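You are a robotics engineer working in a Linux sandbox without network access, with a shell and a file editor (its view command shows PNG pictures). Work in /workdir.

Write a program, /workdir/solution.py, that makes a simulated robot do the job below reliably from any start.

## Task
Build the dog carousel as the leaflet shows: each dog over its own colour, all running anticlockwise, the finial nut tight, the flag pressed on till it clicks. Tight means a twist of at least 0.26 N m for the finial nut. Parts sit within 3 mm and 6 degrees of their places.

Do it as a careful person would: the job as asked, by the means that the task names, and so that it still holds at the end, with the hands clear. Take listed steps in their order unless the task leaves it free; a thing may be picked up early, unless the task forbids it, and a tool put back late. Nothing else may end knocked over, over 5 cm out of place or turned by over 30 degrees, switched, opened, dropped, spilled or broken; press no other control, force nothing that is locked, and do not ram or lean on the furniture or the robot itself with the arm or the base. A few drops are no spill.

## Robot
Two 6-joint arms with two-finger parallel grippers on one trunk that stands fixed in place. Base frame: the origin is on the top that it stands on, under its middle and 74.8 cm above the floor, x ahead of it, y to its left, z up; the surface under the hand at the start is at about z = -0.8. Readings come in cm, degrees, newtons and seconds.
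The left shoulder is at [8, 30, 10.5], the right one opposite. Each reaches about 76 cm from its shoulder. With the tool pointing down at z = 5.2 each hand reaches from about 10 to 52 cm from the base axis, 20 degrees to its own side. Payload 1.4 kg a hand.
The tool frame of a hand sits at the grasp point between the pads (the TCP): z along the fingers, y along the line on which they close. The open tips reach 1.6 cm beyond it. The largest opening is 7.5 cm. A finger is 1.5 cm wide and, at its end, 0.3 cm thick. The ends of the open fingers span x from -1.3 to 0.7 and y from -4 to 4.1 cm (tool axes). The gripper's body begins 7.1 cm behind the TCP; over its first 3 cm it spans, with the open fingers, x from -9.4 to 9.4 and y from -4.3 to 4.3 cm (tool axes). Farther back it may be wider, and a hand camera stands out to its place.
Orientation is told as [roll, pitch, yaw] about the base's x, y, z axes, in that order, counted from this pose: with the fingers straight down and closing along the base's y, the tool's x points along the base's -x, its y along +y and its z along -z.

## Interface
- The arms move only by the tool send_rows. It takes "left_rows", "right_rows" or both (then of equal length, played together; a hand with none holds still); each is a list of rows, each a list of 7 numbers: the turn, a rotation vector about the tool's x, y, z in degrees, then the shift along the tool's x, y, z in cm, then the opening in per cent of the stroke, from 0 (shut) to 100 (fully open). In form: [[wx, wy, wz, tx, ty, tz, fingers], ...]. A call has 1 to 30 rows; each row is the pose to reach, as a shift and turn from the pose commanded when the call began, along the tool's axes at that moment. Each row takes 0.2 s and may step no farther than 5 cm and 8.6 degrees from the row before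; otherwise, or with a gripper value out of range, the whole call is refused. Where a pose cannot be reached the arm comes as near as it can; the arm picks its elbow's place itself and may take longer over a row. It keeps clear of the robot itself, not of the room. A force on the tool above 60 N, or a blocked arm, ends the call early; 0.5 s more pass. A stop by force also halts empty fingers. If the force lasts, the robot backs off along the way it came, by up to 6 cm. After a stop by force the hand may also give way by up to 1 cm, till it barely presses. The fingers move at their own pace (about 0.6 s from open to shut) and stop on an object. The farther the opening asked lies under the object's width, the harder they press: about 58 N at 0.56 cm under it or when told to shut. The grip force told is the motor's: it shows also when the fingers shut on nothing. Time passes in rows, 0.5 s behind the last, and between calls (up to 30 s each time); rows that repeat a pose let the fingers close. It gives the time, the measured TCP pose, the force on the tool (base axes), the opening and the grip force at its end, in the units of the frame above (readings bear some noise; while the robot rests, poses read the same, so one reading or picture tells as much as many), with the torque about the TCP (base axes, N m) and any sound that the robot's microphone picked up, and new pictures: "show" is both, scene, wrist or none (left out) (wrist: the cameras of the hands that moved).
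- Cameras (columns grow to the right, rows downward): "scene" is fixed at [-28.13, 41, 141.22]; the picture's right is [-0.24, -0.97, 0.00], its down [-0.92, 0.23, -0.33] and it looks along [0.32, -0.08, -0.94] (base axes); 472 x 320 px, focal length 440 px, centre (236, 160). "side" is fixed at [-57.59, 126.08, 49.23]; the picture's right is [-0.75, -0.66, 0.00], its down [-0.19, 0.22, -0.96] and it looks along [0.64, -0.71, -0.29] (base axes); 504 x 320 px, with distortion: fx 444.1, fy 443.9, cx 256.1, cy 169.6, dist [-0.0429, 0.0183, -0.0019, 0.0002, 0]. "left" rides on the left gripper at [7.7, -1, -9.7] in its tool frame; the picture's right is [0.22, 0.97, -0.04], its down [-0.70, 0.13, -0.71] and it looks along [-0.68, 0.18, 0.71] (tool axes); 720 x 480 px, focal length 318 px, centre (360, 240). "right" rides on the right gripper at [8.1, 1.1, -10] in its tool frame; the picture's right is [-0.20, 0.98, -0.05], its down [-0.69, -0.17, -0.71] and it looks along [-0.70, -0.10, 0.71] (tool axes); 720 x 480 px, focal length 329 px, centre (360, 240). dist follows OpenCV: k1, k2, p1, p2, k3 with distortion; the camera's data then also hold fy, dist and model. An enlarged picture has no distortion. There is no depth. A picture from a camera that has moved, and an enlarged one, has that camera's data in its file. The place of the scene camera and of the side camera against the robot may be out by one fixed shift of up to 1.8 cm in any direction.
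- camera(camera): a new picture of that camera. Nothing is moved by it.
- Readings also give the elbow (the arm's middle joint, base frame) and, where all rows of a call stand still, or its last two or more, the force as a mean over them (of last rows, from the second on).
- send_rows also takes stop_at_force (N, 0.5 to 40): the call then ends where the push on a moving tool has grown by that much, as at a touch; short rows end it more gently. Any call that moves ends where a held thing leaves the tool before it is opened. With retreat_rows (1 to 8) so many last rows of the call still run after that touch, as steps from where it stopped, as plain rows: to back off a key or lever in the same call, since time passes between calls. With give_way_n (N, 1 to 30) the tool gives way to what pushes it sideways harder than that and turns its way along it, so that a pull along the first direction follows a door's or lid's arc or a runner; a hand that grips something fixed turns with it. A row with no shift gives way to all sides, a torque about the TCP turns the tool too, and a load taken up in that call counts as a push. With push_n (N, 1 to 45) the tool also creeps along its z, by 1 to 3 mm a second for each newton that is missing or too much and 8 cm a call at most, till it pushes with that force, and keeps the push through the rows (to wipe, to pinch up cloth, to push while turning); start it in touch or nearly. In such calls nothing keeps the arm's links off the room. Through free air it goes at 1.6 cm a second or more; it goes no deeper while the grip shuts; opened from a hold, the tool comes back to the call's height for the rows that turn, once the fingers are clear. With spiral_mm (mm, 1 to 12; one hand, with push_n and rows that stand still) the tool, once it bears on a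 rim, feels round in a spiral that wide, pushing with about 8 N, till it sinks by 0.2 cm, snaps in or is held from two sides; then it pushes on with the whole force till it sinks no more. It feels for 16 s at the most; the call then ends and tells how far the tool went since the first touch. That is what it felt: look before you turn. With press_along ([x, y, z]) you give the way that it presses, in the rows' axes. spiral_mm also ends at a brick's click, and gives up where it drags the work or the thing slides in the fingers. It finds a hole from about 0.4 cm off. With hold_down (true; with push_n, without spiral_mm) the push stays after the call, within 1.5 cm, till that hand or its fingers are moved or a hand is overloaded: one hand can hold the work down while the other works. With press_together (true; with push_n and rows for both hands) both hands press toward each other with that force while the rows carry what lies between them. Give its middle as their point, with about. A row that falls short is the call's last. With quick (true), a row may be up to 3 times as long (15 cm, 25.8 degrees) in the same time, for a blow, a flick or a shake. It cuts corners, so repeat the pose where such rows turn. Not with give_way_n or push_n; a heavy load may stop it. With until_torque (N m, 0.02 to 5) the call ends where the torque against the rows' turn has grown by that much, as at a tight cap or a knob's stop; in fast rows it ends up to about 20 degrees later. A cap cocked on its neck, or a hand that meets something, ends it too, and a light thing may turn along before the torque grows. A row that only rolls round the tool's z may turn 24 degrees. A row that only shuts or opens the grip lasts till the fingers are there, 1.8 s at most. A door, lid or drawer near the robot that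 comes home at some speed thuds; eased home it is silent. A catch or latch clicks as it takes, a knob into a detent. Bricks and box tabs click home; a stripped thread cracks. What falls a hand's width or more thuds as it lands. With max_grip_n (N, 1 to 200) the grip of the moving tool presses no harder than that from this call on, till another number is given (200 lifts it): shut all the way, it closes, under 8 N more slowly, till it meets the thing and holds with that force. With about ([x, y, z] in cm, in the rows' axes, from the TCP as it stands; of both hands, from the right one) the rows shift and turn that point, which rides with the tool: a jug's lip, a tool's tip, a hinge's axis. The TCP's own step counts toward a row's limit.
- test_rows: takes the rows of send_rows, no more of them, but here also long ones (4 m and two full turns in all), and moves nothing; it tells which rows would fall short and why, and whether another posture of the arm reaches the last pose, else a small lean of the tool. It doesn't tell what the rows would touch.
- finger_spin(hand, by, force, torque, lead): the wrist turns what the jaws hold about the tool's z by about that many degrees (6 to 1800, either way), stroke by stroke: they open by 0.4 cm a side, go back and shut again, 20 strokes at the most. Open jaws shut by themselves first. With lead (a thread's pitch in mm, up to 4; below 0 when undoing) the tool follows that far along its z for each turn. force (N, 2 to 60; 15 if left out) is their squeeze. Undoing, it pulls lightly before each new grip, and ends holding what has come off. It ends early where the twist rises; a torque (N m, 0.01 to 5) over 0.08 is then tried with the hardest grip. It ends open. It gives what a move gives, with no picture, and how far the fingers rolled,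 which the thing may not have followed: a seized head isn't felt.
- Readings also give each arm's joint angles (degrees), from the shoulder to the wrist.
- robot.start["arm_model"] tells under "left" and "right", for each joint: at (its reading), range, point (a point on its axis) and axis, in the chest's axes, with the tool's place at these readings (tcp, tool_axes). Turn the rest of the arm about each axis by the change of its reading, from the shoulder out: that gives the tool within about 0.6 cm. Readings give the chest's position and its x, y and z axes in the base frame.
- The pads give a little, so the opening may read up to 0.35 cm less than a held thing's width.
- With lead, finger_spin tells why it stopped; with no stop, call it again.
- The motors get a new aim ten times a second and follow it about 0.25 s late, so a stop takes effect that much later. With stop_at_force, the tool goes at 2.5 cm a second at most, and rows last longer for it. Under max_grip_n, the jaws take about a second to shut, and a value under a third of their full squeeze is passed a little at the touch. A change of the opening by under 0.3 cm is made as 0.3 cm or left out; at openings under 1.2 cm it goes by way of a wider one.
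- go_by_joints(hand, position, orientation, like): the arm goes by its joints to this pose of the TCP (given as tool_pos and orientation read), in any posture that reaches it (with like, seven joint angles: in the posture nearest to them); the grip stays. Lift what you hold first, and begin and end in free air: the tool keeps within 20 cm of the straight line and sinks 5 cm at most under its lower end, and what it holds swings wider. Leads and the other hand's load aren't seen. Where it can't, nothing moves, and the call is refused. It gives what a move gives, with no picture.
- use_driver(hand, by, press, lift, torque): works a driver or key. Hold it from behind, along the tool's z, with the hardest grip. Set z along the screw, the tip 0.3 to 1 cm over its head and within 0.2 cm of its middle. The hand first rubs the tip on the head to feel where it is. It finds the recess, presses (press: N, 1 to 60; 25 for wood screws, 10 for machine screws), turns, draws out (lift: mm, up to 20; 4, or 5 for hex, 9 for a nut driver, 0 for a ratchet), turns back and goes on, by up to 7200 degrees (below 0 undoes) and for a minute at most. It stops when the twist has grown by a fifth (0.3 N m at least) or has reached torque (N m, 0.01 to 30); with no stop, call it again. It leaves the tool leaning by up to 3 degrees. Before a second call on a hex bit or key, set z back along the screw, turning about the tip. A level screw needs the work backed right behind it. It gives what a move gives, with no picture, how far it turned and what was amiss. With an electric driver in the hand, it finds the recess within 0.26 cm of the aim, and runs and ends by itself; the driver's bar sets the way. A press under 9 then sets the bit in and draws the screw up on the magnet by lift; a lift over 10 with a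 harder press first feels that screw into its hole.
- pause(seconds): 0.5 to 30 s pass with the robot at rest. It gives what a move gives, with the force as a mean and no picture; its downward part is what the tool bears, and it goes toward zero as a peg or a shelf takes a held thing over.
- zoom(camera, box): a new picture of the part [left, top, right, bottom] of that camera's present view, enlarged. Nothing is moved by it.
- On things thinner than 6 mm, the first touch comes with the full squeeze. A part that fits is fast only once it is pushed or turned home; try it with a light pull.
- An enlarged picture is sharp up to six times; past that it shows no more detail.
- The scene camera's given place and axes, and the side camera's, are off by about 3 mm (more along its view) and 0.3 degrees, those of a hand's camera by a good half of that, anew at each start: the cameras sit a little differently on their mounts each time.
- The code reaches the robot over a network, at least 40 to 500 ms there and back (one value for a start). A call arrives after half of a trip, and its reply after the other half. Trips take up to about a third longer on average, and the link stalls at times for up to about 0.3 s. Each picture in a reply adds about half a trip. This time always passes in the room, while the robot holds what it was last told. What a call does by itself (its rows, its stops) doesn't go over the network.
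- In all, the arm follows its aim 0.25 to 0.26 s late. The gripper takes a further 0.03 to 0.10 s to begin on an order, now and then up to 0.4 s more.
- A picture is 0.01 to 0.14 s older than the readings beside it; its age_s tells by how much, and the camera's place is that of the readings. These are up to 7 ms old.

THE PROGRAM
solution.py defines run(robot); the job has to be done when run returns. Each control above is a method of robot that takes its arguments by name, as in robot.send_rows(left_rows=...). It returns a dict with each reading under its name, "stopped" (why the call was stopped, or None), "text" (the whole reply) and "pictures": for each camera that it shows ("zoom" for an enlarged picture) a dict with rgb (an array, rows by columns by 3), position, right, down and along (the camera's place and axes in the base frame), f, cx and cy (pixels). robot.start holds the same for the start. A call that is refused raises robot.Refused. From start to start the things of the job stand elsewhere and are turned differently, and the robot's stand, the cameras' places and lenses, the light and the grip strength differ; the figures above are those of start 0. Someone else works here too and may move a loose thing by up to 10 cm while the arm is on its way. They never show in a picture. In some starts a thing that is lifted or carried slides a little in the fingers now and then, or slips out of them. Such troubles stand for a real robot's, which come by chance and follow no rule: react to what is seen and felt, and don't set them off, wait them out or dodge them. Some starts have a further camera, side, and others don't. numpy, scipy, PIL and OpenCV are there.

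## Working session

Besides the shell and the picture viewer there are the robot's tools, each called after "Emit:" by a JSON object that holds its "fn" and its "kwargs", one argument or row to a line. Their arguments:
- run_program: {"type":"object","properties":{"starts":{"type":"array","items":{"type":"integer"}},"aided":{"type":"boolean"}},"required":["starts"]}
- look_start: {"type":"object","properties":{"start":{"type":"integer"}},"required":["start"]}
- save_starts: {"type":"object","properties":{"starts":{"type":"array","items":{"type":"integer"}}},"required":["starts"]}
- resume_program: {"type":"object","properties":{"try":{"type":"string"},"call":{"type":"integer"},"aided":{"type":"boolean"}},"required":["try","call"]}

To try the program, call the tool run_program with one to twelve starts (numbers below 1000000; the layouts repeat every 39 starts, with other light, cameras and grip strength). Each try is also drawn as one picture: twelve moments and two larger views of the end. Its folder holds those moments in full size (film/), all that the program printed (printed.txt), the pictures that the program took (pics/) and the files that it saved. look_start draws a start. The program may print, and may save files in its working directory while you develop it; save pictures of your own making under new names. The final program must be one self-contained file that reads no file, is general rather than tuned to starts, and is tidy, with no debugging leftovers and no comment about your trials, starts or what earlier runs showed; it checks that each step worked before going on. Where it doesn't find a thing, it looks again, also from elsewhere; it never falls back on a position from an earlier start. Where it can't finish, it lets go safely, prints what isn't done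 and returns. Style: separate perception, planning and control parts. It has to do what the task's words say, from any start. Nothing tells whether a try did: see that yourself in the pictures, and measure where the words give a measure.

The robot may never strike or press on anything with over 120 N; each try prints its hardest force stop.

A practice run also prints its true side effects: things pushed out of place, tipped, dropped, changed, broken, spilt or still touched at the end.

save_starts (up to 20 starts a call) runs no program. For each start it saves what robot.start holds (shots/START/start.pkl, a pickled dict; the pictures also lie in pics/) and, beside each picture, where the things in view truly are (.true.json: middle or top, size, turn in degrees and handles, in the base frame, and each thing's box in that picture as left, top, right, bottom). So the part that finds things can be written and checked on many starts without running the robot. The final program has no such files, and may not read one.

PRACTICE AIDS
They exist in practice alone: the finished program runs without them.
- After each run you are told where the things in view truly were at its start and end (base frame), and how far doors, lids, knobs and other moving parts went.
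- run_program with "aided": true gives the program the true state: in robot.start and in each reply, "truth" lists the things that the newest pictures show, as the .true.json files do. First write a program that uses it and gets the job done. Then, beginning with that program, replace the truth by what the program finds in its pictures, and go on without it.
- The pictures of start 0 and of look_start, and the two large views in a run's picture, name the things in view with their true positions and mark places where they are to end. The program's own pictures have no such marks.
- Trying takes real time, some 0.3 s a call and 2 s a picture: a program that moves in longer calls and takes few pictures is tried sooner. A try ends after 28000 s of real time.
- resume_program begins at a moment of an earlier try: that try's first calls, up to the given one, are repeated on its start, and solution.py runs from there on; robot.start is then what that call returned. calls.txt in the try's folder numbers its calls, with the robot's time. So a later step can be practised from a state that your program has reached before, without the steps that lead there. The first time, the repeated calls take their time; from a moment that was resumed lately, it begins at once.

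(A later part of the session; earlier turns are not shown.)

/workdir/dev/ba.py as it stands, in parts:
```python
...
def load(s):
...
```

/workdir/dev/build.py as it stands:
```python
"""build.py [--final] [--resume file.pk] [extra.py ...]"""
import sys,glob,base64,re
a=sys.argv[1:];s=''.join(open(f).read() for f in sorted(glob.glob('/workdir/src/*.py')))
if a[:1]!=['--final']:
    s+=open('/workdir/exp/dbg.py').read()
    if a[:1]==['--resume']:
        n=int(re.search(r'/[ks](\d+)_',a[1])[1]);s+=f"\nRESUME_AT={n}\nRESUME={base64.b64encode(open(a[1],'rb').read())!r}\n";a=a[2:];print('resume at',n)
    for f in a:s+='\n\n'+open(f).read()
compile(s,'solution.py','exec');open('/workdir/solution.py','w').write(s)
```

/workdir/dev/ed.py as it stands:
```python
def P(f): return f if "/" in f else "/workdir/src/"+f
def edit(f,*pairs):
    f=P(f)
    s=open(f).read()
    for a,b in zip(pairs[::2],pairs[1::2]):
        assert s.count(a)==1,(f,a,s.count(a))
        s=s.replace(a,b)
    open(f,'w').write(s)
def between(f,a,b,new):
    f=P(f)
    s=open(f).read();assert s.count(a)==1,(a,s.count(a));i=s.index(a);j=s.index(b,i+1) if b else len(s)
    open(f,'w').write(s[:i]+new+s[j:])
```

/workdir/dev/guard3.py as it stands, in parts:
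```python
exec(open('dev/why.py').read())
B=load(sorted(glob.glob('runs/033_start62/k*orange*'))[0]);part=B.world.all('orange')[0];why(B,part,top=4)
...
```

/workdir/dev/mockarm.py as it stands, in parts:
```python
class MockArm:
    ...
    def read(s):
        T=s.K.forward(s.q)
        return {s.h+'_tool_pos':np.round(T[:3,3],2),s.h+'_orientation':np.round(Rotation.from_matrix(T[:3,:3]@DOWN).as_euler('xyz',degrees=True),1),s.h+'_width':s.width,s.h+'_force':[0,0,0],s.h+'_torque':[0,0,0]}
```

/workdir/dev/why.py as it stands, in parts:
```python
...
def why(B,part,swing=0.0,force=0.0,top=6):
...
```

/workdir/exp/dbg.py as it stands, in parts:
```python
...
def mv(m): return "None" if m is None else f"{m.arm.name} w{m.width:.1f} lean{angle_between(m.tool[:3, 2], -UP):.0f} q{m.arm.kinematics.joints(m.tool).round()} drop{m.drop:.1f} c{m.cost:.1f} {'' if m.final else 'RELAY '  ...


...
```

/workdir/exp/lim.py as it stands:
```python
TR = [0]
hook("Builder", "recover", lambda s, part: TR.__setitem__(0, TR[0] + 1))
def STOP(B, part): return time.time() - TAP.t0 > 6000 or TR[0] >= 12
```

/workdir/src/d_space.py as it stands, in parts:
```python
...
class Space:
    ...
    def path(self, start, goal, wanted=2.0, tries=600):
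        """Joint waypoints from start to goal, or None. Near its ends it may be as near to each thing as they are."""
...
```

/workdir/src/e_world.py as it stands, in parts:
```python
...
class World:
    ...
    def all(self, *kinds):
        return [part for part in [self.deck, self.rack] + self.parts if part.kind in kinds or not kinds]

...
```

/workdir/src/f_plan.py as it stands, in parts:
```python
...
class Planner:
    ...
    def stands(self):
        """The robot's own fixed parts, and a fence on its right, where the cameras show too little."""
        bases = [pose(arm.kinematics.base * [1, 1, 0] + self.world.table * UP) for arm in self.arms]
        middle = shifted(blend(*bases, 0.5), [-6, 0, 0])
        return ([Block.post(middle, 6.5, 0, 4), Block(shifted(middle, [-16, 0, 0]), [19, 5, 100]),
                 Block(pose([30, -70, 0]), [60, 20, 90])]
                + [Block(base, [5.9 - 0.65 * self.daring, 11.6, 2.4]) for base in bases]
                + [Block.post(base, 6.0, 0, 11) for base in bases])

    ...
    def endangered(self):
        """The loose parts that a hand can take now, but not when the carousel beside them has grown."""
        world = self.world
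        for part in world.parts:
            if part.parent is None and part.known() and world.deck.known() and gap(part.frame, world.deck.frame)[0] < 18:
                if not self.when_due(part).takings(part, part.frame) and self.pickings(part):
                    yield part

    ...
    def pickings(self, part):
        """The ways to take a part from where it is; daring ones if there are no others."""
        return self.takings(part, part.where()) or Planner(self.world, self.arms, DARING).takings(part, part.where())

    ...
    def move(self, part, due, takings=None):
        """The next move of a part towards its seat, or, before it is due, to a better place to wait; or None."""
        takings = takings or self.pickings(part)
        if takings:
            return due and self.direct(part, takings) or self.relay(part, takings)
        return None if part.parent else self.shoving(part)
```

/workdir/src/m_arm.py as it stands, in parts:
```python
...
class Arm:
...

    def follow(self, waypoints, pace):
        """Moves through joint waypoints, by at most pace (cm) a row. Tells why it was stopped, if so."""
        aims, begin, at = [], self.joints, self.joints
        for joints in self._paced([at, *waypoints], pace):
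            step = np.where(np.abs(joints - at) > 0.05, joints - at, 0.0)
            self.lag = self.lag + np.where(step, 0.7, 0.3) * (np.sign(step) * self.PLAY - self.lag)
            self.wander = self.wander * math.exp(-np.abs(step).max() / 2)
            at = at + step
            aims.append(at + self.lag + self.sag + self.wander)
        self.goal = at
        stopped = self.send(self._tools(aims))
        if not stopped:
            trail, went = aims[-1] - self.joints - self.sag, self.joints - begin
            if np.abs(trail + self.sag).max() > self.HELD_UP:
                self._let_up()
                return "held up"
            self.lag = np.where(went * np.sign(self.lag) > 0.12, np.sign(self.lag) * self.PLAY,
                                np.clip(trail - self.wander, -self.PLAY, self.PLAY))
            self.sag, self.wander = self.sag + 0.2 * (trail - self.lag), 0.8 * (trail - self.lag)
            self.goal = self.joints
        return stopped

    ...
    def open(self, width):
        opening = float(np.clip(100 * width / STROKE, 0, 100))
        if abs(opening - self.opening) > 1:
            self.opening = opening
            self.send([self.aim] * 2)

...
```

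```bash
cd /workdir && export OMP_NUM_THREADS=1; python - <<'E'
import sys;sys.path.insert(0,'dev')
from ed import *
edit('f_plan.py','5.9 - 0.65 * self.daring','5.9 - self.daring')
exec(open('dev/why.py').read())
for f in ('k0680_orange','k*_foot'):
  B=load(sorted(glob.glob(f'runs/033_start62/{f}.pk'))[0]);B.planner.daring=0.;p=B.world.all('orange')[0];t=time.time();print(mv(B.planner.move(p,'or' in f)),time.time()-t,[p.kind for p in B.planner.endangered()])
  for m in B.planner.pickings(p):print('  ',mv(m))
E
(timeout 560 python dev/mock.py 3 2>&1 | tail -12 | cut -c1-200)
```

```text
left w4.6 lean8 q[ 37. -18. 144.  60.  88.  16.] drop0.0 c4.2 RELAY [21.04  9.57  0.4 ]y-23 4.295312166213989 ['orange']
   left w4.6 lean8 q[ 37. -18. 144.  60.  88.  16.] drop0.0 c4.1 
   left w4.6 lean2 q[ 38. -26. 146.  59.  90.  18.] drop0.0 c4.4 
left w4.6 lean26 q[ 34.   3. 135.  65.  86.  12.] drop0.0 c4.2 RELAY [22.54 14.06  0.4 ]y-21 4.090478897094727 ['orange']
   left w4.6 lean26 q[ 34.   3. 135.  65.  86.  12.] drop0.0 c3.8 
   left w4.6 lean20 q[ 34.  -4. 138.  63.  86.  13.] drop0.0 c3.8 
   left w4.6 lean14 q[ 35. -11. 141.  62.  87.  14.] drop0.0 c3.8 
   left w4.6 lean8 q[ 37. -18. 144.  60.  88.  16.] drop0.0 c3.9 
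   left w4.6 lean2 q[ 38. -26. 146.  59.  90.  18.] drop0.0 c4.4 
ntry, (move.drop - stroke - 0.3 * (move.drop == 0)) * up), 0.5)
    ~~~~~~~~~^^^^^^^^^^^^^^^^^^^^^^^^^^^^^^^^^^^^^^^^^^^^^^^^^^^^^^^^^^^^^^^^^^^^^^^^^
  File "/workdir/exp/dbg.py", line 62, in g
    r = f(s, *a, **k)
  File "/workdir/src/m_arm.py", line 95, in lower
    self.follow([self.joints])
    ~~~~~~~~~~~^^^^^^^^^^^^^^^
TypeError: Arm.follow() missing 1 required positional argument: 'pace'

calls 586 wall 148 cpu 148 MB 443
```

```bash
cd /workdir && export OMP_NUM_THREADS=1; python - <<'E'
import sys;sys.path.insert(0,'dev')
from ed import *
edit('m_arm.py','def follow(self, waypoints, pace):','def follow(self, waypoints, pace=1.0):')
E
(timeout 560 python dev/mock.py 3 > /tmp/m3.txt 2>&1 & timeout 560 python dev/mock.py 31 > /tmp/m31.txt 2>&1; wait); tail -n 6 /tmp/m3.txt /tmp/m31.txt | cut -c1-200; dev/lg m/3 'TROUBLE|LOSE|EARLY|audit|  out' | head -30;  dev/lg m/31 'TROUBLE|LOSE|EARLY|audit' | head
```

```text
==> /tmp/m3.txt <==
Trying again: the nut is not to be found
Trying again: the nut is not to be found
Trying again: the nut is not to be found
Giving up: the nut could not be mounted
Not done: mounting the nut, mounting the flag, getting the finial nut tight
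calls 2150 wall 500 cpu 492 MB 913

==> /tmp/m31.txt <==
Trying again: the nut is not to be found
Trying again: the nut is not to be found
Trying again: the nut is not to be found
Giving up: the nut could not be mounted
Not done: mounting the nut, mounting the flag, getting the finial nut tight
calls 2299 wall 524 cpu 518 MB 841
295 out [. . 1.] [.74 1.5]
343 out [. . 1.] [.93 1.5]
393 out [-. . 1.] [.63 1.5]
443 out [. . 1.5] [.58 1.5]
489 out [. . 1.] [.79 1.5]
842 audit red -.0 orange .2 yellow -.1 green .3 blue .2 purple .3
989 !! TROUBLE the nut is not seen in its place
999 !! LOSE nut confirm 
1092 !! TROUBLE the nut is not to be found
1183 !! TROUBLE the nut is not to be found
1310 !! TROUBLE the nut is not to be found
1421 !! TROUBLE the nut is not to be found
1528 !! TROUBLE the nut is not to be found
1632 !! TROUBLE the nut is not to be found
1738 !! TROUBLE the nut is not to be found
1846 !! TROUBLE the nut is not to be found
1955 !! TROUBLE the nut is not to be found
2048 !! TROUBLE the nut is not to be found
2146 !! TROUBLE the nut is not to be found
2146 !! TROUBLE the nut could not be mounted
882 audit red -.3 orange .2 yellow .0 green -.6 blue .6 purple .2
1047 !! TROUBLE the nut is not seen in its place
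1057 !! LOSE nut confirm 
1174 !! TROUBLE the nut is not to be found
1279 !! TROUBLE the nut is not to be found
1390 !! TROUBLE the nut is not to be found
1509 !! TROUBLE the nut is not to be found
1622 !! TROUBLE the nut is not to be found
1732 !! TROUBLE the nut is not to be found
1843 !! TROUBLE the nut is not to be found
```

```bash
cd /workdir && python dev/build.py exp/lim.py && rm -rf runs/032_*/pics runs/031_*/pics
```

```text
(no output)
```

Emit:
{"fn": "run_program", "kwargs": {
  "starts": [21,25,62,28,29,30,31,32,33,34],
  "aided": true
}}

```text
start 21: the program ran to its end; ended at 3030 s after 1673 calls; force stops 0; side effects: none; picture: runs/036_start21/film.png
truly, at the start (base frame, cm): carousel deck middle [35.1, 49.5, 9.4], turned -106.0 degrees; column foot middle [14.2, 56.4, 0.2], turned -157.0 degrees; carousel column middle [18.3, 66.7, 4.5], turned 65.0 degrees; carousel ceiling middle [42.4, 76.5, 1.3], turned -73.0 degrees; striped carousel roof middle [41.1, 28.8, 2.2], turned -125.0 degrees; carousel pole middle [26.1, 73.4, 6.1], turned 161.0 degrees; red card dog middle [22.4, 43.5, 1.2], turned 14.0 degrees; carousel pole middle [25.8, 69.6, 6.1], turned 39.0 degrees; orange card dog middle [27.5, 20.8, 1.2], turned 89.0 degrees; carousel pole middle [25.5, 65.8, 6.1], turned -40.0 degrees; yellow card dog middle [46.9, 48.3, 1.2], turned -26.0 degrees; carousel pole middle [29.9, 73.1, 6.1], turned 160.0 degrees; green card dog middle [29.5, 59.6, 1.2], turned 163.0 degrees; carousel pole middle [29.6, 69.3, 6.1], turned 122.0 degrees; blue card dog middle [18.5, 22.8, 1.2], turned -54.0 degrees; carousel pole middle [29.3, 65.5, 6.1], turned -82.0 degrees
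truly, at the end (base frame, cm): carousel deck middle [35.2, 49.3, 9.4], turned -105.0 degrees; column foot middle [35.2, 49.4, 2.4], turned -142.0 degrees; carousel column middle [35.2, 49.3, 7.7], turned 20.0 degrees; carousel ceiling middle [35.2, 49.3, 12.9], turned -89.0 degrees; striped carousel roof middle [35.2, 49.3, 15.4], turned -94.0 degrees; carousel pole middle [29.7, 50.8, 6.2], turned 89.0 degrees; red card dog middle [29.6, 50.6, 5.0], turned -103.0 degrees; carousel pole middle [33.7, 54.8, 6.2], turned 57.0 degrees; orange card dog middle [31.3, 45.2, 5.0], turned -42.0 degrees; carousel pole middle [40.7, 47.9, 6.2], turned -110.0 degrees; yellow card dog middle [36.8, 43.9, 5.0], turned 16.0 degrees; carousel pole middle [31.2, 45.3, 6.2], turned 138.0 degrees; green card dog middle [40.7, 48.1, 5.0], turned 77.0 degrees; carousel pole middle [36.7, 43.9, 6.2], turned 52.0 degrees; blue card dog middle [38.9, 53.7, 5.0], turned 134.0 degrees; carousel pole middle [39.0, 53.6, 6.2], turned -109.0 degrees
The carousel is built.
calls 1673 wall 4749 cpu 550 MB 421

start 25: the program ran to its end; ended at 2793 s after 1566 calls; force stops 0; side effects: none; picture: runs/036_start25/film.png
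truly, at the start (base frame, cm): carousel deck middle [28.8, 53.6, 9.0], turned -67.0 degrees; column foot middle [-3.5, 67.1, 0.4], turned -49.0 degrees; carousel column middle [9.7, 64.6, 4.4], turned -125.0 degrees; carousel ceiling middle [34.8, 71.4, 1.4], turned -157.0 degrees; striped carousel roof middle [36.2, 33.3, 2.2], turned -84.0 degrees; carousel pole middle [15.9, 67.6, 5.9], turned -167.0 degrees; red card dog middle [13.0, 44.2, 1.3], turned -16.0 degrees; carousel pole middle [15.6, 64.0, 5.9], turned 177.0 degrees; orange card dog middle [19.4, 46.5, 1.3], turned -68.0 degrees; carousel pole middle [15.3, 60.2, 5.9], turned 155.0 degrees; yellow card dog middle [43.9, 46.1, 1.3], turned -89.0 degrees; carousel pole middle [19.5, 68.1, 5.9], turned -77.0 degrees; green card dog middle [4.1, 49.8, 1.3], turned -73.0 degrees; carousel pole middle [19.2, 64.1, 5.9], turned -153.0 degrees; blue card dog middle [21.9, 34.2, 1.3], turned -169.0 degrees; carousel pole middle [19.1, 60.9, 5.9], turned 52.0 degrees
truly, at the end (base frame, cm): carousel deck middle [28.9, 53.6, 9.0], turned -69.0 degrees; column foot middle [28.9, 53.5, 2.4], turned -103.0 degrees; carousel column middle [28.8, 53.6, 7.4], turned -89.0 degrees; carousel ceiling middle [28.9, 53.6, 12.4], turned -136.0 degrees; striped carousel roof middle [28.9, 53.6, 14.7], turned -48.0 degrees; carousel pole middle [33.2, 50.4, 6.0], turned 111.0 degrees; red card dog middle [24.1, 51.3, 4.8], turned -72.0 degrees; carousel pole middle [24.7, 56.9, 6.0], turned 136.0 degrees; orange card dog middle [28.4, 48.3, 4.8], turned -14.0 degrees; carousel pole middle [33.9, 55.6, 6.0], turned 114.0 degrees; yellow card dog middle [33.2, 50.6, 4.8], turned 54.0 degrees; carousel pole middle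 [29.4, 59.0, 6.0], turned -73.0 degrees; green card dog middle [33.8, 55.7, 4.9], turned 111.0 degrees; carousel pole middle [28.3, 48.4, 6.0], turned 122.0 degrees; blue card dog middle [29.3, 59.0, 4.8], turned 171.0 degrees; carousel pole middle [24.0, 51.4, 6.0], turned -4.0 degrees
The carousel is built.
calls 1566 wall 4576 cpu 551 MB 435

start 62: the program ran to its end; ended at 2646 s after 1647 calls; force stops 0; side effects: none; picture: runs/036_start62/film.png
truly, at the start (base frame, cm): carousel deck middle [31.1, 23.4, 8.2], turned -141.0 degrees; column foot middle [47.3, 14.3, -0.3], turned -47.0 degrees; carousel column middle [21.5, 55.1, 3.7], turned 144.0 degrees; carousel ceiling middle [41.7, 40.5, 0.7], turned -90.0 degrees; striped carousel roof middle [41.8, 2.5, 1.5], turned -4.0 degrees; carousel pole middle [23.4, 47.3, 5.2], turned -78.0 degrees; red card dog middle [11.7, 10.5, 0.6], turned 60.0 degrees; carousel pole middle [24.3, 43.9, 5.2], turned -38.0 degrees; orange card dog middle [13.7, 23.1, 0.6], turned 66.0 degrees; carousel pole middle [25.3, 40.4, 5.2], turned 86.0 degrees; yellow card dog middle [20.1, 7.8, 0.6], turned 168.0 degrees; carousel pole middle [26.9, 48.2, 5.2], turned 24.0 degrees; green card dog middle [8.4, 13.7, 0.6], turned 158.0 degrees; carousel pole middle [27.8, 44.8, 5.2], turned 145.0 degrees; blue card dog middle [30.4, 7.6, 0.6], turned 113.0 degrees; carousel pole middle [28.7, 41.3, 5.2], turned -159.0 degrees
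truly, at the end (base frame, cm): carousel deck middle [31.2, 23.3, 8.2], turned -144.0 degrees; column foot middle [31.1, 23.3, 1.7], turned -58.0 degrees; carousel column middle [31.2, 23.3, 6.7], turned 80.0 degrees; carousel ceiling middle [31.2, 23.3, 11.5], turned -129.0 degrees; striped carousel roof middle [31.2, 23.3, 13.8], turned 17.0 degrees; carousel pole middle [34.5, 19.1, 5.3], turned -177.0 degrees; red card dog middle [27.7, 27.4, 4.1], turned -145.0 degrees; carousel pole middle [27.8, 27.5, 5.3], turned -123.0 degrees; orange card dog middle [25.8, 22.4, 4.1], turned -86.0 degrees; carousel pole middle [25.9, 22.5, 5.3], turned 14.0 degrees; yellow card dog middle [29.3, 18.3, 4.1], turned -23.0 degrees; carousel pole middle [36.5, 24.1, 5.3], turned -58.0 degrees; carousel pole middle [33.1, 28.2, 5.3], turned 105.0 degrees; blue card dog middle [36.5, 24.3, 4.1], turned 94.0 degrees; carousel pole middle [29.2, 18.4, 5.3], turned 104.0 degrees; purple card dog middle [33.0, 28.2, 4.1], turned 157.0 degrees
Trying again: the pole is not where it was
Trying again: the pole is not where it was
Trying again: the flag has shifted in the fingers
Trying again: the flag has not clicked
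Trying again: the flag has not clicked
Trying again: the flag has moved
Trying again: the flag has not clicked
Trying again: the flag has not clicked
Trying again: the flag has moved
The carousel is built.
calls 1647 wall 4120 cpu 544 MB 419

start 28: the program ran to its end; ended at 2605 s after 1775 calls; force stops 0; side effects: none; picture: runs/036_start28/film.png
truly, at the start (base frame, cm): carousel deck middle [34.4, 40.0, 8.4], turned 98.0 degrees; column foot middle [5.8, 58.3, -0.2], turned 134.0 degrees; carousel column middle [45.4, 38.9, 3.9], turned -13.0 degrees; carousel ceiling middle [40.6, 57.6, 0.8], turned -102.0 degrees; striped carousel roof middle [41.1, 25.2, 1.7], turned -65.0 degrees; carousel pole middle [27.4, 61.9, 5.4], turned -79.0 degrees; red card dog middle [15.1, 15.9, 0.7], turned 156.0 degrees; carousel pole middle [26.2, 58.6, 5.4], turned 104.0 degrees; orange card dog middle [20.0, 15.6, 0.7], turned 79.0 degrees; carousel pole middle [25.1, 55.2, 5.4], turned 126.0 degrees; yellow card dog middle [23.7, 32.8, 0.7], turned 14.0 degrees; carousel pole middle [30.8, 60.8, 5.4], turned 109.0 degrees; green card dog middle [22.4, 38.8, 0.7], turned -33.0 degrees; carousel pole middle [29.6, 57.4, 5.4], turned -169.0 degrees; blue card dog middle [18.0, 9.2, 0.7], turned 135.0 degrees; carousel pole middle [28.5, 54.0, 5.4], turned -52.0 degrees
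truly, at the end (base frame, cm): carousel deck middle [34.6, 39.9, 8.4], turned 92.0 degrees; column foot middle [34.6, 39.9, 1.9], turned 16.0 degrees; carousel column middle [34.6, 39.9, 6.8], turned -9.0 degrees; carousel ceiling middle [34.6, 39.9, 11.7], turned -114.0 degrees; striped carousel roof middle [34.6, 39.9, 14.0], turned -35.0 degrees; carousel pole middle [37.6, 35.4, 5.4], turned -161.0 degrees; red card dog middle [39.9, 40.4, 4.3], turned 91.0 degrees; carousel pole middle [29.3, 39.4, 5.4], turned -86.0 degrees; orange card dog middle [36.8, 44.8, 4.3], turned 152.0 degrees; carousel pole middle [36.9, 44.8, 5.4], turned 86.0 degrees; yellow card dog middle [31.4, 44.2, 4.3], turned -148.0 degrees; carousel pole middle [31.5, 44.3, 5.4], turned 126.0 degrees; green card dog middle [29.3, 39.3, 4.3], turned -86.0 degrees; carousel pole middle [32.3, 35.0, 5.4], turned -165.0 degrees; blue card dog middle [32.4, 34.9, 4.3], turned -27.0 degrees; carousel pole middle [39.9, 40.3, 5.4], turned -105.0 degrees
The carousel is built.
calls 1775 wall 4411 cpu 605 MB 436

start 29: the program ran to its end; ended at 3037 s after 1687 calls; force stops 0; side effects: none; picture: runs/036_start29/film.png
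truly, at the start (base frame, cm): carousel deck middle [46.6, 19.5, 8.3], turned -107.0 degrees; column foot middle [16.4, 36.4, -0.1], turned -107.0 degrees; carousel column middle [16.1, 49.8, 3.8], turned -60.0 degrees; carousel ceiling middle [49.6, 36.4, 0.9], turned -11.0 degrees; striped carousel roof middle [42.9, -0.2, 1.7], turned 147.0 degrees; carousel pole middle [35.6, 45.7, 5.3], turned 152.0 degrees; red card dog middle [34.7, 32.6, 0.8], turned -51.0 degrees; carousel pole middle [33.7, 42.8, 5.3], turned 143.0 degrees; orange card dog middle [7.6, 15.3, 0.8], turned 0.0 degrees; carousel pole middle [31.8, 39.9, 5.3], turned -20.0 degrees; yellow card dog middle [25.4, 37.8, 0.8], turned -116.0 degrees; carousel pole middle [38.6, 44.2, 5.3], turned -157.0 degrees; green card dog middle [32.1, 11.8, 0.8], turned 8.0 degrees; carousel pole middle [36.6, 40.9, 5.3], turned 178.0 degrees; blue card dog middle [14.3, -5.0, 0.8], turned 86.0 degrees; carousel pole middle [34.7, 37.9, 5.3], turned 101.0 degrees
truly, at the end (base frame, cm): carousel deck middle [46.6, 19.3, 8.3], turned -109.0 degrees; column foot middle [46.6, 19.3, 1.9], turned 144.0 degrees; carousel column middle [46.6, 19.3, 6.8], turned -95.0 degrees; carousel ceiling middle [46.6, 19.3, 11.6], turned -31.0 degrees; striped carousel roof middle [46.6, 19.3, 13.9], turned 173.0 degrees; carousel pole middle [50.4, 23.0, 5.4], turned 135.0 degrees; red card dog middle [41.5, 20.6, 4.3], turned -110.0 degrees; carousel pole middle [45.4, 24.2, 5.4], turned -154.0 degrees; orange card dog middle [43.0, 15.6, 4.3], turned -50.0 degrees; carousel pole middle [41.5, 20.8, 5.4], turned -144.0 degrees; yellow card dog middle [48.0, 14.2, 4.3], turned 13.0 degrees; carousel pole middle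 [51.7, 17.9, 5.4], turned -157.0 degrees; green card dog middle [51.7, 18.0, 4.3], turned 73.0 degrees; carousel pole middle [47.9, 14.2, 5.4], turned 30.0 degrees; blue card dog middle [50.3, 23.1, 4.3], turned 130.0 degrees; carousel pole middle [42.9, 15.7, 5.4], turned -22.0 degrees
Trying again: the left arm was stopped
Trying again: the left arm was stopped
Trying again: the left arm was stopped
Trying again: the left arm was stopped
The carousel is built.
calls 1687 wall 4521 cpu 530 MB 412

start 30: the program ran to its end; ended at 2571 s after 1780 calls; force stops 0; side effects: none; picture: runs/036_start30/film.png
truly, at the start (base frame, cm): carousel deck middle [39.1, 21.8, 9.3], turned -104.0 degrees; column foot middle [15.9, 25.3, 0.4], turned -14.0 degrees; carousel column middle [28.6, 22.4, 4.6], turned -65.0 degrees; carousel ceiling middle [42.8, -2.7, 1.5], turned -117.0 degrees; striped carousel roof middle [54.6, 40.3, 2.4], turned 94.0 degrees; carousel pole middle [29.0, 43.8, 6.2], turned -31.0 degrees; red card dog middle [30.1, 6.6, 1.4], turned -105.0 degrees; carousel pole middle [30.4, 40.4, 6.2], turned -55.0 degrees; orange card dog middle [14.0, 1.6, 1.4], turned -91.0 degrees; carousel pole middle [31.8, 37.0, 6.2], turned 68.0 degrees; yellow card dog middle [52.6, 11.1, 1.4], turned -122.0 degrees; carousel pole middle [32.4, 45.2, 6.2], turned -160.0 degrees; green card dog middle [25.7, 13.6, 1.4], turned -123.0 degrees; carousel pole middle [33.8, 41.8, 6.2], turned 68.0 degrees; blue card dog middle [23.8, 27.2, 1.4], turned -126.0 degrees; carousel pole middle [35.2, 38.3, 6.2], turned -85.0 degrees
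truly, at the end (base frame, cm): carousel deck middle [38.6, 22.1, 9.3], turned 167.0 degrees; column foot middle [38.6, 22.1, 2.6], turned -133.0 degrees; carousel column middle [38.6, 22.1, 7.7], turned -121.0 degrees; carousel ceiling middle [38.6, 22.1, 12.8], turned -176.0 degrees; striped carousel roof middle [38.6, 22.1, 15.1], turned -24.0 degrees; carousel pole middle [42.7, 18.4, 6.3], turned 175.0 degrees; red card dog middle [39.5, 27.7, 5.0], turned 167.0 degrees; carousel pole middle [39.6, 27.6, 6.3], turned -180.0 degrees; orange card dog middle [34.3, 25.5, 5.0], turned -132.0 degrees; carousel pole middle [34.4, 25.7, 6.3], turned -69.0 degrees; yellow card dog middle [33.4, 20.1, 5.0], turned -73.0 degrees; carousel pole middle [37.6, 16.9, 6.3], turned 49.0 degrees; green card dog middle [37.8, 16.8, 5.0], turned -15.0 degrees; carousel pole middle [43.8, 23.9, 6.3], turned 0.0 degrees; blue card dog middle [42.8, 18.5, 5.0], turned 48.0 degrees; carousel pole middle [33.4, 20.3, 6.3], turned 179.0 degrees
The carousel is built.
calls 1780 wall 4319 cpu 607 MB 476

start 31: the program ran to its end; ended at 2991 s after 1845 calls; force stops 0; side effects: none; picture: runs/036_start31/film.png
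truly, at the start (base frame, cm): carousel deck middle [35.8, -0.1, 8.7], turned -105.0 degrees; column foot middle [4.0, 12.6, 0.2], turned 38.0 degrees; carousel column middle [26.5, 20.1, 4.2], turned -148.0 degrees; carousel ceiling middle [47.0, 18.3, 1.2], turned -95.0 degrees; striped carousel roof middle [37.9, -17.9, 2.0], turned -104.0 degrees; carousel pole middle [31.4, 18.0, 5.7], turned 27.0 degrees; red card dog middle [14.6, -27.3, 1.1], turned -76.0 degrees; carousel pole middle [30.6, 14.6, 5.7], turned 129.0 degrees; orange card dog middle [17.9, -12.5, 1.1], turned -108.0 degrees; carousel pole middle [29.9, 11.1, 5.7], turned -66.0 degrees; yellow card dog middle [19.0, 4.8, 1.1], turned -154.0 degrees; carousel pole middle [34.9, 17.2, 5.7], turned 116.0 degrees; green card dog middle [21.1, -5.1, 1.1], turned -136.0 degrees; carousel pole middle [34.1, 13.8, 5.7], turned 59.0 degrees; blue card dog middle [25.0, -15.8, 1.1], turned -177.0 degrees; carousel pole middle [33.3, 10.3, 5.7], turned 155.0 degrees
truly, at the end (base frame, cm): carousel deck middle [42.1, -3.5, 8.7], turned 118.0 degrees; column foot middle [42.2, -3.5, 2.2], turned 81.0 degrees; carousel column middle [42.1, -3.5, 7.2], turned 90.0 degrees; carousel ceiling middle [42.1, -3.5, 12.0], turned 54.0 degrees; striped carousel roof middle [42.1, -3.5, 14.3], turned 133.0 degrees; carousel pole middle [42.1, 1.7, 5.8], turned -126.0 degrees; red card dog middle [46.6, -0.7, 4.6], turned 117.0 degrees; carousel pole middle [46.7, -0.8, 5.8], turned 2.0 degrees; orange card dog middle [42.0, 1.7, 4.6], turned 180.0 degrees; carousel pole middle [37.5, -6.2, 5.8], turned 76.0 degrees; yellow card dog middle [37.4, -1.0, 4.6], turned -122.0 degrees; carousel pole middle [37.5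, -0.9, 5.8], turned -54.0 degrees; green card dog middle [37.6, -6.4, 4.6], turned -66.0 degrees; carousel pole middle [46.7, -6.1, 5.8], turned -127.0 degrees; blue card dog middle [42.3, -8.9, 4.6], turned -1.0 degrees; carousel pole middle [42.1, -8.8, 5.8], turned -15.0 degrees
Trying again: the left arm cannot go there
Trying again: the left arm cannot go there
Trying again: the left arm cannot go there
Trying again: the left arm cannot go there
Trying again: the left arm cannot go there
The carousel is built.
calls 1845 wall 4845 cpu 512 MB 546

start 32: the program ran to its end; ended at 2525 s after 1573 calls; force stops 0; side effects: none; picture: runs/036_start32/film.png
truly, at the start (base frame, cm): carousel deck middle [35.5, 24.6, 8.7], turned -27.0 degrees; column foot middle [14.4, 19.3, 0.2], turned -103.0 degrees; carousel column middle [49.5, 25.0, 4.2], turned -8.0 degrees; carousel ceiling middle [42.7, 6.2, 1.2], turned -99.0 degrees; striped carousel roof middle [45.1, 41.7, 2.0], turned -112.0 degrees; carousel pole middle [28.0, 43.9, 5.7], turned -11.0 degrees; red card dog middle [48.4, 18.1, 1.1], turned -157.0 degrees; carousel pole middle [27.0, 40.5, 5.7], turned -52.0 degrees; orange card dog middle [25.1, 8.9, 1.1], turned -156.0 degrees; carousel pole middle [26.0, 37.2, 5.7], turned -34.0 degrees; yellow card dog middle [20.2, -3.7, 1.1], turned 124.0 degrees; carousel pole middle [31.4, 42.9, 5.7], turned 124.0 degrees; green card dog middle [24.0, 33.8, 1.1], turned 174.0 degrees; carousel pole middle [30.3, 39.5, 5.7], turned 139.0 degrees; blue card dog middle [29.8, 14.3, 1.1], turned -81.0 degrees; carousel pole middle [29.3, 36.2, 5.7], turned -127.0 degrees
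truly, at the end (base frame, cm): carousel deck middle [35.7, 24.9, 8.7], turned -107.0 degrees; column foot middle [35.7, 24.9, 2.2], turned 59.0 degrees; carousel column middle [35.7, 24.9, 7.1], turned -114.0 degrees; carousel ceiling middle [35.7, 25.0, 12.0], turned -161.0 degrees; striped carousel roof middle [35.7, 24.9, 14.3], turned 141.0 degrees; carousel pole middle [32.1, 21.3, 5.8], turned -147.0 degrees; red card dog middle [30.6, 26.1, 4.6], turned -105.0 degrees; carousel pole middle [39.4, 28.7, 5.8], turned -112.0 degrees; orange card dog middle [32.1, 21.2, 4.6], turned -47.0 degrees; carousel pole middle [34.3, 30.0, 5.8], turned 40.0 degrees; yellow card dog middle [37.3, 19.9, 4.6], turned 11.0 degrees; carousel pole middle [37.2, 19.8, 5.8], turned 18.0 degrees; green card dog middle [40.8, 23.8, 4.6], turned 72.0 degrees; carousel pole middle [40.8, 23.6, 5.8], turned 49.0 degrees; blue card dog middle [39.3, 28.8, 4.6], turned 133.0 degrees; carousel pole middle [30.6, 26.2, 5.8], turned 69.0 degrees
The carousel is built.
calls 1573 wall 4175 cpu 478 MB 494

start 33: the program ran to its end; ended at 3001 s after 1901 calls; force stops 0; side effects: none; picture: runs/036_start33/film.png
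truly, at the start (base frame, cm): carousel deck middle [34.3, 20.6, 8.4], turned -67.0 degrees; column foot middle [21.7, 34.1, -0.1], turned 78.0 degrees; carousel column middle [15.3, 41.2, 3.9], turned 57.0 degrees; carousel ceiling middle [37.8, 39.2, 0.9], turned -98.0 degrees; striped carousel roof middle [44.0, 4.0, 1.7], turned -80.0 degrees; carousel pole middle [21.2, 46.5, 5.4], turned 95.0 degrees; red card dog middle [25.8, 7.8, 0.8], turned 9.0 degrees; carousel pole middle [22.6, 43.3, 5.4], turned 142.0 degrees; orange card dog middle [8.7, 16.5, 0.8], turned -145.0 degrees; carousel pole middle [24.0, 40.0, 5.4], turned -123.0 degrees; yellow card dog middle [47.1, 30.3, 0.8], turned 132.0 degrees; carousel pole middle [24.4, 47.9, 5.4], turned -16.0 degrees; green card dog middle [6.5, 8.3, 0.8], turned 178.0 degrees; carousel pole middle [25.8, 44.7, 5.4], turned 120.0 degrees; blue card dog middle [18.0, -0.4, 0.8], turned 97.0 degrees; carousel pole middle [27.2, 41.4, 5.4], turned -130.0 degrees
truly, at the end (base frame, cm): carousel deck middle [34.2, 20.4, 8.4], turned -67.0 degrees; column foot middle [34.2, 20.4, 1.9], turned -35.0 degrees; carousel column middle [34.2, 20.4, 6.9], turned -54.0 degrees; carousel ceiling middle [34.2, 20.4, 11.7], turned -135.0 degrees; striped carousel roof middle [34.2, 20.4, 14.0], turned -73.0 degrees; carousel pole middle [39.0, 22.8, 5.5], turned 4.0 degrees; red card dog middle [29.4, 18.0, 4.3], turned -67.0 degrees; carousel pole middle [29.4, 18.1, 5.5], turned -57.0 degrees; orange card dog middle [33.8, 15.2, 4.3], turned -5.0 degrees; carousel pole middle [29.8, 23.4, 5.5], turned 174.0 degrees; yellow card dog middle [38.7, 17.5, 4.3], turned 53.0 degrees; carousel pole middle [38.6, 17.5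, 5.5], turned -104.0 degrees; green card dog middle [39.0, 22.9, 4.3], turned 111.0 degrees; carousel pole middle [33.6, 15.2, 5.5], turned 2.0 degrees; blue card dog middle [34.4, 25.8, 4.3], turned 172.0 degrees; carousel pole middle [34.6, 25.7, 5.5], turned -115.0 degrees
Trying again: the left arm was stopped
Trying again: the left arm was stopped
Trying again: the left arm was stopped
Trying again: the flag has not clicked
Trying again: the flag has moved
Trying again: the flag has not clicked
Trying again: the flag has not clicked
Trying again: the flag has not clicked
Trying again: the flag has not clicked
Trying again: the flag has not clicked
Trying again: the left arm was stopped
Trying again: the left arm is at the end of its reach
calls 1901 wall 5335 cpu 606 MB 436

start 34: the program ran to its end; ended at 2333 s after 1602 calls; force stops 0; side effects: none; picture: runs/036_start34/film.png
truly, at the start (base frame, cm): carousel deck middle [36.7, 35.5, 8.7], turned -106.0 degrees; column foot middle [49.9, 39.9, -0.2], turned 85.0 degrees; carousel column middle [55.0, 68.1, 4.0], turned 107.0 degrees; carousel ceiling middle [41.6, 52.3, 0.9], turned -103.0 degrees; striped carousel roof middle [45.8, 17.9, 1.7], turned -95.0 degrees; carousel pole middle [10.6, 47.3, 5.6], turned 11.0 degrees; red card dog middle [50.2, 4.1, 0.8], turned -175.0 degrees; carousel pole middle [11.1, 43.7, 5.6], turned 47.0 degrees; orange card dog middle [24.6, 26.7, 0.8], turned 95.0 degrees; carousel pole middle [11.7, 40.0, 5.6], turned -103.0 degrees; yellow card dog middle [28.6, 10.3, 0.8], turned 119.0 degrees; carousel pole middle [14.2, 47.9, 5.6], turned 54.0 degrees; green card dog middle [48.5, 32.1, 0.8], turned -90.0 degrees; carousel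 pole middle [14.8, 44.2, 5.6], turned -151.0 degrees; blue card dog middle [20.1, 16.5, 0.8], turned 178.0 degrees; carousel pole middle [15.4, 40.6, 5.6], turned -57.0 degrees
truly, at the end (base frame, cm): carousel deck middle [38.7, 33.3, 8.7], turned 176.0 degrees; column foot middle [38.7, 33.3, 2.0], turned 6.0 degrees; carousel column middle [38.7, 33.3, 7.1], turned -17.0 degrees; carousel ceiling middle [38.7, 33.3, 12.2], turned 149.0 degrees; striped carousel roof middle [38.7, 33.3, 14.6], turned -158.0 degrees; carousel pole middle [43.5, 30.4, 5.7], turned -134.0 degrees; red card dog middle [38.7, 38.9, 4.4], turned 177.0 degrees; carousel pole middle [43.5, 35.9, 5.7], turned -69.0 degrees; orange card dog middle [33.9, 36.1, 4.4], turned -123.0 degrees; carousel pole middle [38.8, 38.9, 5.7], turned -160.0 degrees; yellow card dog middle [33.9, 30.5, 4.4], turned -65.0 degrees; carousel pole middle [38.6, 27.8, 5.7], turned -79.0 degrees; green card dog middle [38.7, 27.7, 4.4], turned -4.0 degrees; carousel pole middle [33.8, 30.6, 5.7], turned 30.0 degrees; blue card dog middle [43.5, 30.5, 4.4], turned 57.0 degrees; carousel pole middle [33.9, 36.2, 5.7], turned 154.0 degrees
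Trying again: the flag is not seen over its place
The carousel is built.
calls 1602 wall 3693 cpu 507 MB 485
```

```bash
cd /workdir && export OMP_NUM_THREADS=1; for s in 62 33; do echo "--- $s"; dev/lg runs/036_start$s 'flag|TROUBLE|LOSE|heard|  >' 175 | grep -v ADVANCE | tail -62; done
```

```text
--- 62
41 find rack [26.07 44.54 .4]y105 foot [47.24 14.7 .4]y0 column [21.51 55.17 .4]y0 blue [30.56 7.85 .4]y113 green [8.69 13.97 .4]y158 yellow [20.34 8.17 .4]y169 orange [13.8 2
92 _refit flag .70 n230 g1 p5 d[. . .19 -. .01 .]
92 _refit flag .70 n230 g5 p5 d[-. -. -. -. -. .]
179 > send_rows heard: thud
459 !! TROUBLE the pole is not where it was
467 !! TROUBLE the pole is not where it was
1362 > send_rows stopped in row 14 (left hand): the torque grew by the amount asked; the commanded pose is now the measured one
1414 plan flag [46.16 57.12 1.17]y51t90.0 left w1.5 lean14 q[-25. 46. 67. 58. 103. -61.] drop0.0 c3.9 
1418 _refit flag .91 n70 g1 p1 d[. . -.88 .04 .13 .] hand[-.01 -.03 -.1]
1422 _refit flag .90 n91 g1 p1 d[. . .04 -.02 .19 .] hand[. -.05 .03]
1434 measure flag .72 n138 g1 p2 d[-.39 1.04 5.81 -.27 .21 .23] deck 0/0[-.19 -.04 -.32] pole 132/194 hand[-.05 .07 .41]
1440 measure flag .71 n158 g1 p2 d[.71 1.03 1.76 -.17 .07 -.08] deck 0/0[-.02 -.03 -.01] pole 148/210 hand[.08 -.07 .53]
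1440 !! TROUBLE the flag has shifted in the fingers
1441 plan flag [30.93 23.57 21.23]y43t0.8 left w1.5 lean14 q[-25. 46. 67. 57. 102. -62.] drop0.0 c2.2 
1445 measure flag .77 n188 g1 p2 d[.56 .14 .26 .02 .02 .01] deck 0/0[-.03 -.01 -.08] pole 149/229 hand[.06 -.14 .39]
1449 measure flag .67 n206 g1 p2 d[.13 .51 .89 -.03 . .01] deck 0/0[-.05 .01 -.11] pole 148/230 hand[.04 -.13 .58]
1466 inspect flag .59 n155 g1 p2 d[-1.55 .39 1.98 -.04 .08 -.62] seat[-56.34 -.37]
1466 plan flag [31.21 23.58 18.5]y70t1.6 left w0.6 lean35 q[27. -18. 102. 70. 116. 49.] drop0.0 c1.3 
1472 inspect flag .82 n154 g1 p2 d[.95 -.58 .51 . . .5] seat[-55.84 .13]
1477 inspect flag .85 n170 g1 p2 d[.17 -.23 .34 .01 .02 .02] seat[-55.5 .15]
1498 inspect flag .71 n96 g1 p2 d[-.8 .68 -11.69 .01 .01 .02] seat[-67.18 .17]
1498 !! TROUBLE the flag has not clicked
1498 plan flag [31.05 23.6 19.04]y59t1.3 left w0.6 lean41 q[28. -26. 108. 62. 115. 38.] drop0.0 c2.4 
1501 inspect flag .81 n127 g1 p2 d[1.88 -.68 -9.4 .02 .01 -.03] seat[-76.58 .14]
1505 inspect flag .83 n172 g1 p2 d[-.97 .22 1.01 .01 -.01 .02] seat[-75.57 .15]
1527 inspect flag .74 n91 g1 p2 d[-.4 -.26 -5.87 -.01 -. .] seat[-81.44 .15]
1527 !! TROUBLE the flag has not clicked
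1527 plan flag [31.04 23.68 19.02]y45t0.8 left w0.6 lean41 q[22. -29. 111. 57. 104. 20.] drop0.0 c2.8 
1530 inspect flag .80 n120 g1 p2 d[2.02 -.07 -18.61 .01 .01 -.02] seat[-100.04 .13]
1530 !! TROUBLE the flag has moved
1530 plan flag [31.1 23.63 19.]y26t1.3 left w0.6 lean39 q[15. -29. 110. 57. 89. -1.] drop0.0 c2.1 
1534 inspect flag .78 n126 g1 p2 d[.64 .03 .34 .02 -. .01] seat[-99.7 .14]
1538 inspect flag .79 n181 g1 p2 d[-2.19 .36 .66 .01 -.04 .01] seat[-99.05 .16]
1554 inspect flag .75 n168 g1 p2 d[-.13 .14 -11.74 -. -. -.01] seat[-110.78 .15]
1554 !! TROUBLE the flag has not clicked
1554 plan flag [31.05 23.69 19.01]y16t0.5 left w0.6 lean40 q[8. -29. 111. 58. 76. -13.] drop0.0 c2.5 
1557 inspect flag .77 n136 g1 p2 d[.67 -.73 -1.08 .01 . .] seat[-111.87 .15]
1563 inspect flag .79 n183 g1 p2 d[-.63 .42 .67 -. -.02 .] seat[-111.19 .15]
1581 inspect flag .70 n164 g1 p2 d[.34 -.12 -11.34 -.02 .01 -.] seat[-122.53 .15]
1581 !! TROUBLE the flag has not clicked
1582 plan flag [31.01 23.7 19.02]y4 left w0.6 lean22 q[16. -13. 94. 74. 92. 7.] drop0.0 c2.4 
1585 inspect flag .74 n162 g1 p2 d[-.29 -.02 -. -. . .01] seat[-122.53 .15]
1589 inspect flag .75 n163 g1 p2 d[-.14 .17 -19.94 -.01 .01 -.] seat[-142.47 .15]
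1589 !! TROUBLE the flag has moved
1590 plan flag [31.07 23.7 19.02]y-16t0.5 left w0.6 lean40 q[-2. -18. 102. 73. 55. -53.] drop0.0 c2.1 
1593 inspect flag .84 n181 g1 p2 d[-.06 .13 1.17 -.01 -.01 -.01] seat[-141.3 .14]
1597 inspect flag .85 n193 g1 p2 d[.18 -.04 -.92 . -.01 .02] seat[-142.22 .16]
1622 > send_rows heard: snap
--- 33
1841 > send_rows stops so far: 1
1842 > send_rows stops so far: 1
1843 > send_rows stops so far: 1
1844 > send_rows stops so far: 1
1845 > send_rows stops so far: 1
1846 > send_rows stops so far: 1
1847 > send_rows stops so far: 1
1848 > send_rows stops so far: 1
1849 > send_rows stops so far: 1
1850 > send_rows stops so far: 1
1851 > send_rows stops so far: 1
1852 > send_rows stops so far: 1
1853 > send_rows stops so far: 1
1855 inspect flag .76 n155 g1 p2 d[.2 -.12 .24 -.01 .01 .01] seat[176.38 .13]
1855 !! TROUBLE the flag has not clicked
1855 plan flag [34.3 21.47 18.95]y20t0.3 left w0.6 lean40 q[16. -20. 107. 53. 85. -6.] drop0.0 c3.6 
1856 > send_rows stops so far: 1
1857 > send_rows stops so far: 1
1859 inspect flag .77 n156 g1 p2 d[-.32 .11 2.18 -.01 -.02 .] seat[178.56 .13]
1860 > send_rows stops so far: 1
1861 > send_rows stops so far: 1
1862 > send_rows stops so far: 1
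1863 > send_rows stops so far: 1
1865 inspect flag .81 n157 g1 p2 d[-.06 -.05 -1.45 -. . -.] seat[177.11 .13]
1866 > send_rows stops so far: 1
1867 > send_rows stops so far: 1
1868 > send_rows stops so far: 1
1869 > send_rows stops so far: 1
1870 > send_rows stops so far: 1
1871 > send_rows stops so far: 1
1872 > send_rows stops so far: 1
1873 > send_rows stops so far: 1
1874 > send_rows stops so far: 1
1875 > send_rows stops so far: 1
1876 > send_rows stops so far: 1
1877 > send_rows stops so far: 1
1878 > send_rows stops so far: 1
1879 > send_rows stops so far: 1
1880 > send_rows stops so far: 1
1881 > send_rows stops so far: 1
1882 > send_rows stops so far: 1
1883 > send_rows stops so far: 1
1884 > send_rows stops so far: 1
1885 > send_rows stops so far: 1
1886 > send_rows stops so far: 1
1887 > send_rows stops so far: 2 | stopped in row 7 (left hand): the arm was blocked (hand on something outside); the commanded pose is now the measured one
1888 > send_rows stops so far: 2
1889 > send_rows stops so far: 2
1891 inspect flag .67 n163 g1 p2 d[.18 .55 -16.48 .01 -.01 -.] seat[160.63 .12]
1891 !! TROUBLE the flag has not clicked
1892 > send_rows stops so far: 2
1892 plan flag [34.36 21.24 18.95]y5t0.5 left w0.6 lean40 q[11. -17. 105. 56. 72. -23.] drop0.0 c3.5 
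1893 > send_rows stops so far: 2
1895 inspect flag .70 n163 g1 p2 d[-.02 -.64 -9.45 .04 . .01] seat[151.17 .14]
1896 > send_rows stops so far: 2
1897 > go_by_joints stops so far: 2
1897 !! TROUBLE the left arm was stopped
1897 plan flag [34.32 21.27 18.96]y-5 left w0.6 lean32 q[-5. -12. 106. 73. 60. 113.] drop0.0 c1.6 
1898 > send_rows stops so far: 2
1899 > send_rows stops so far: 2
1901 inspect flag .76 n135 g1 p2 d[-.2 .04 -14.13 -.01 .01 -.01] seat[137.04 .12]
1901 !! TROUBLE the left arm is at the end of its reach
```

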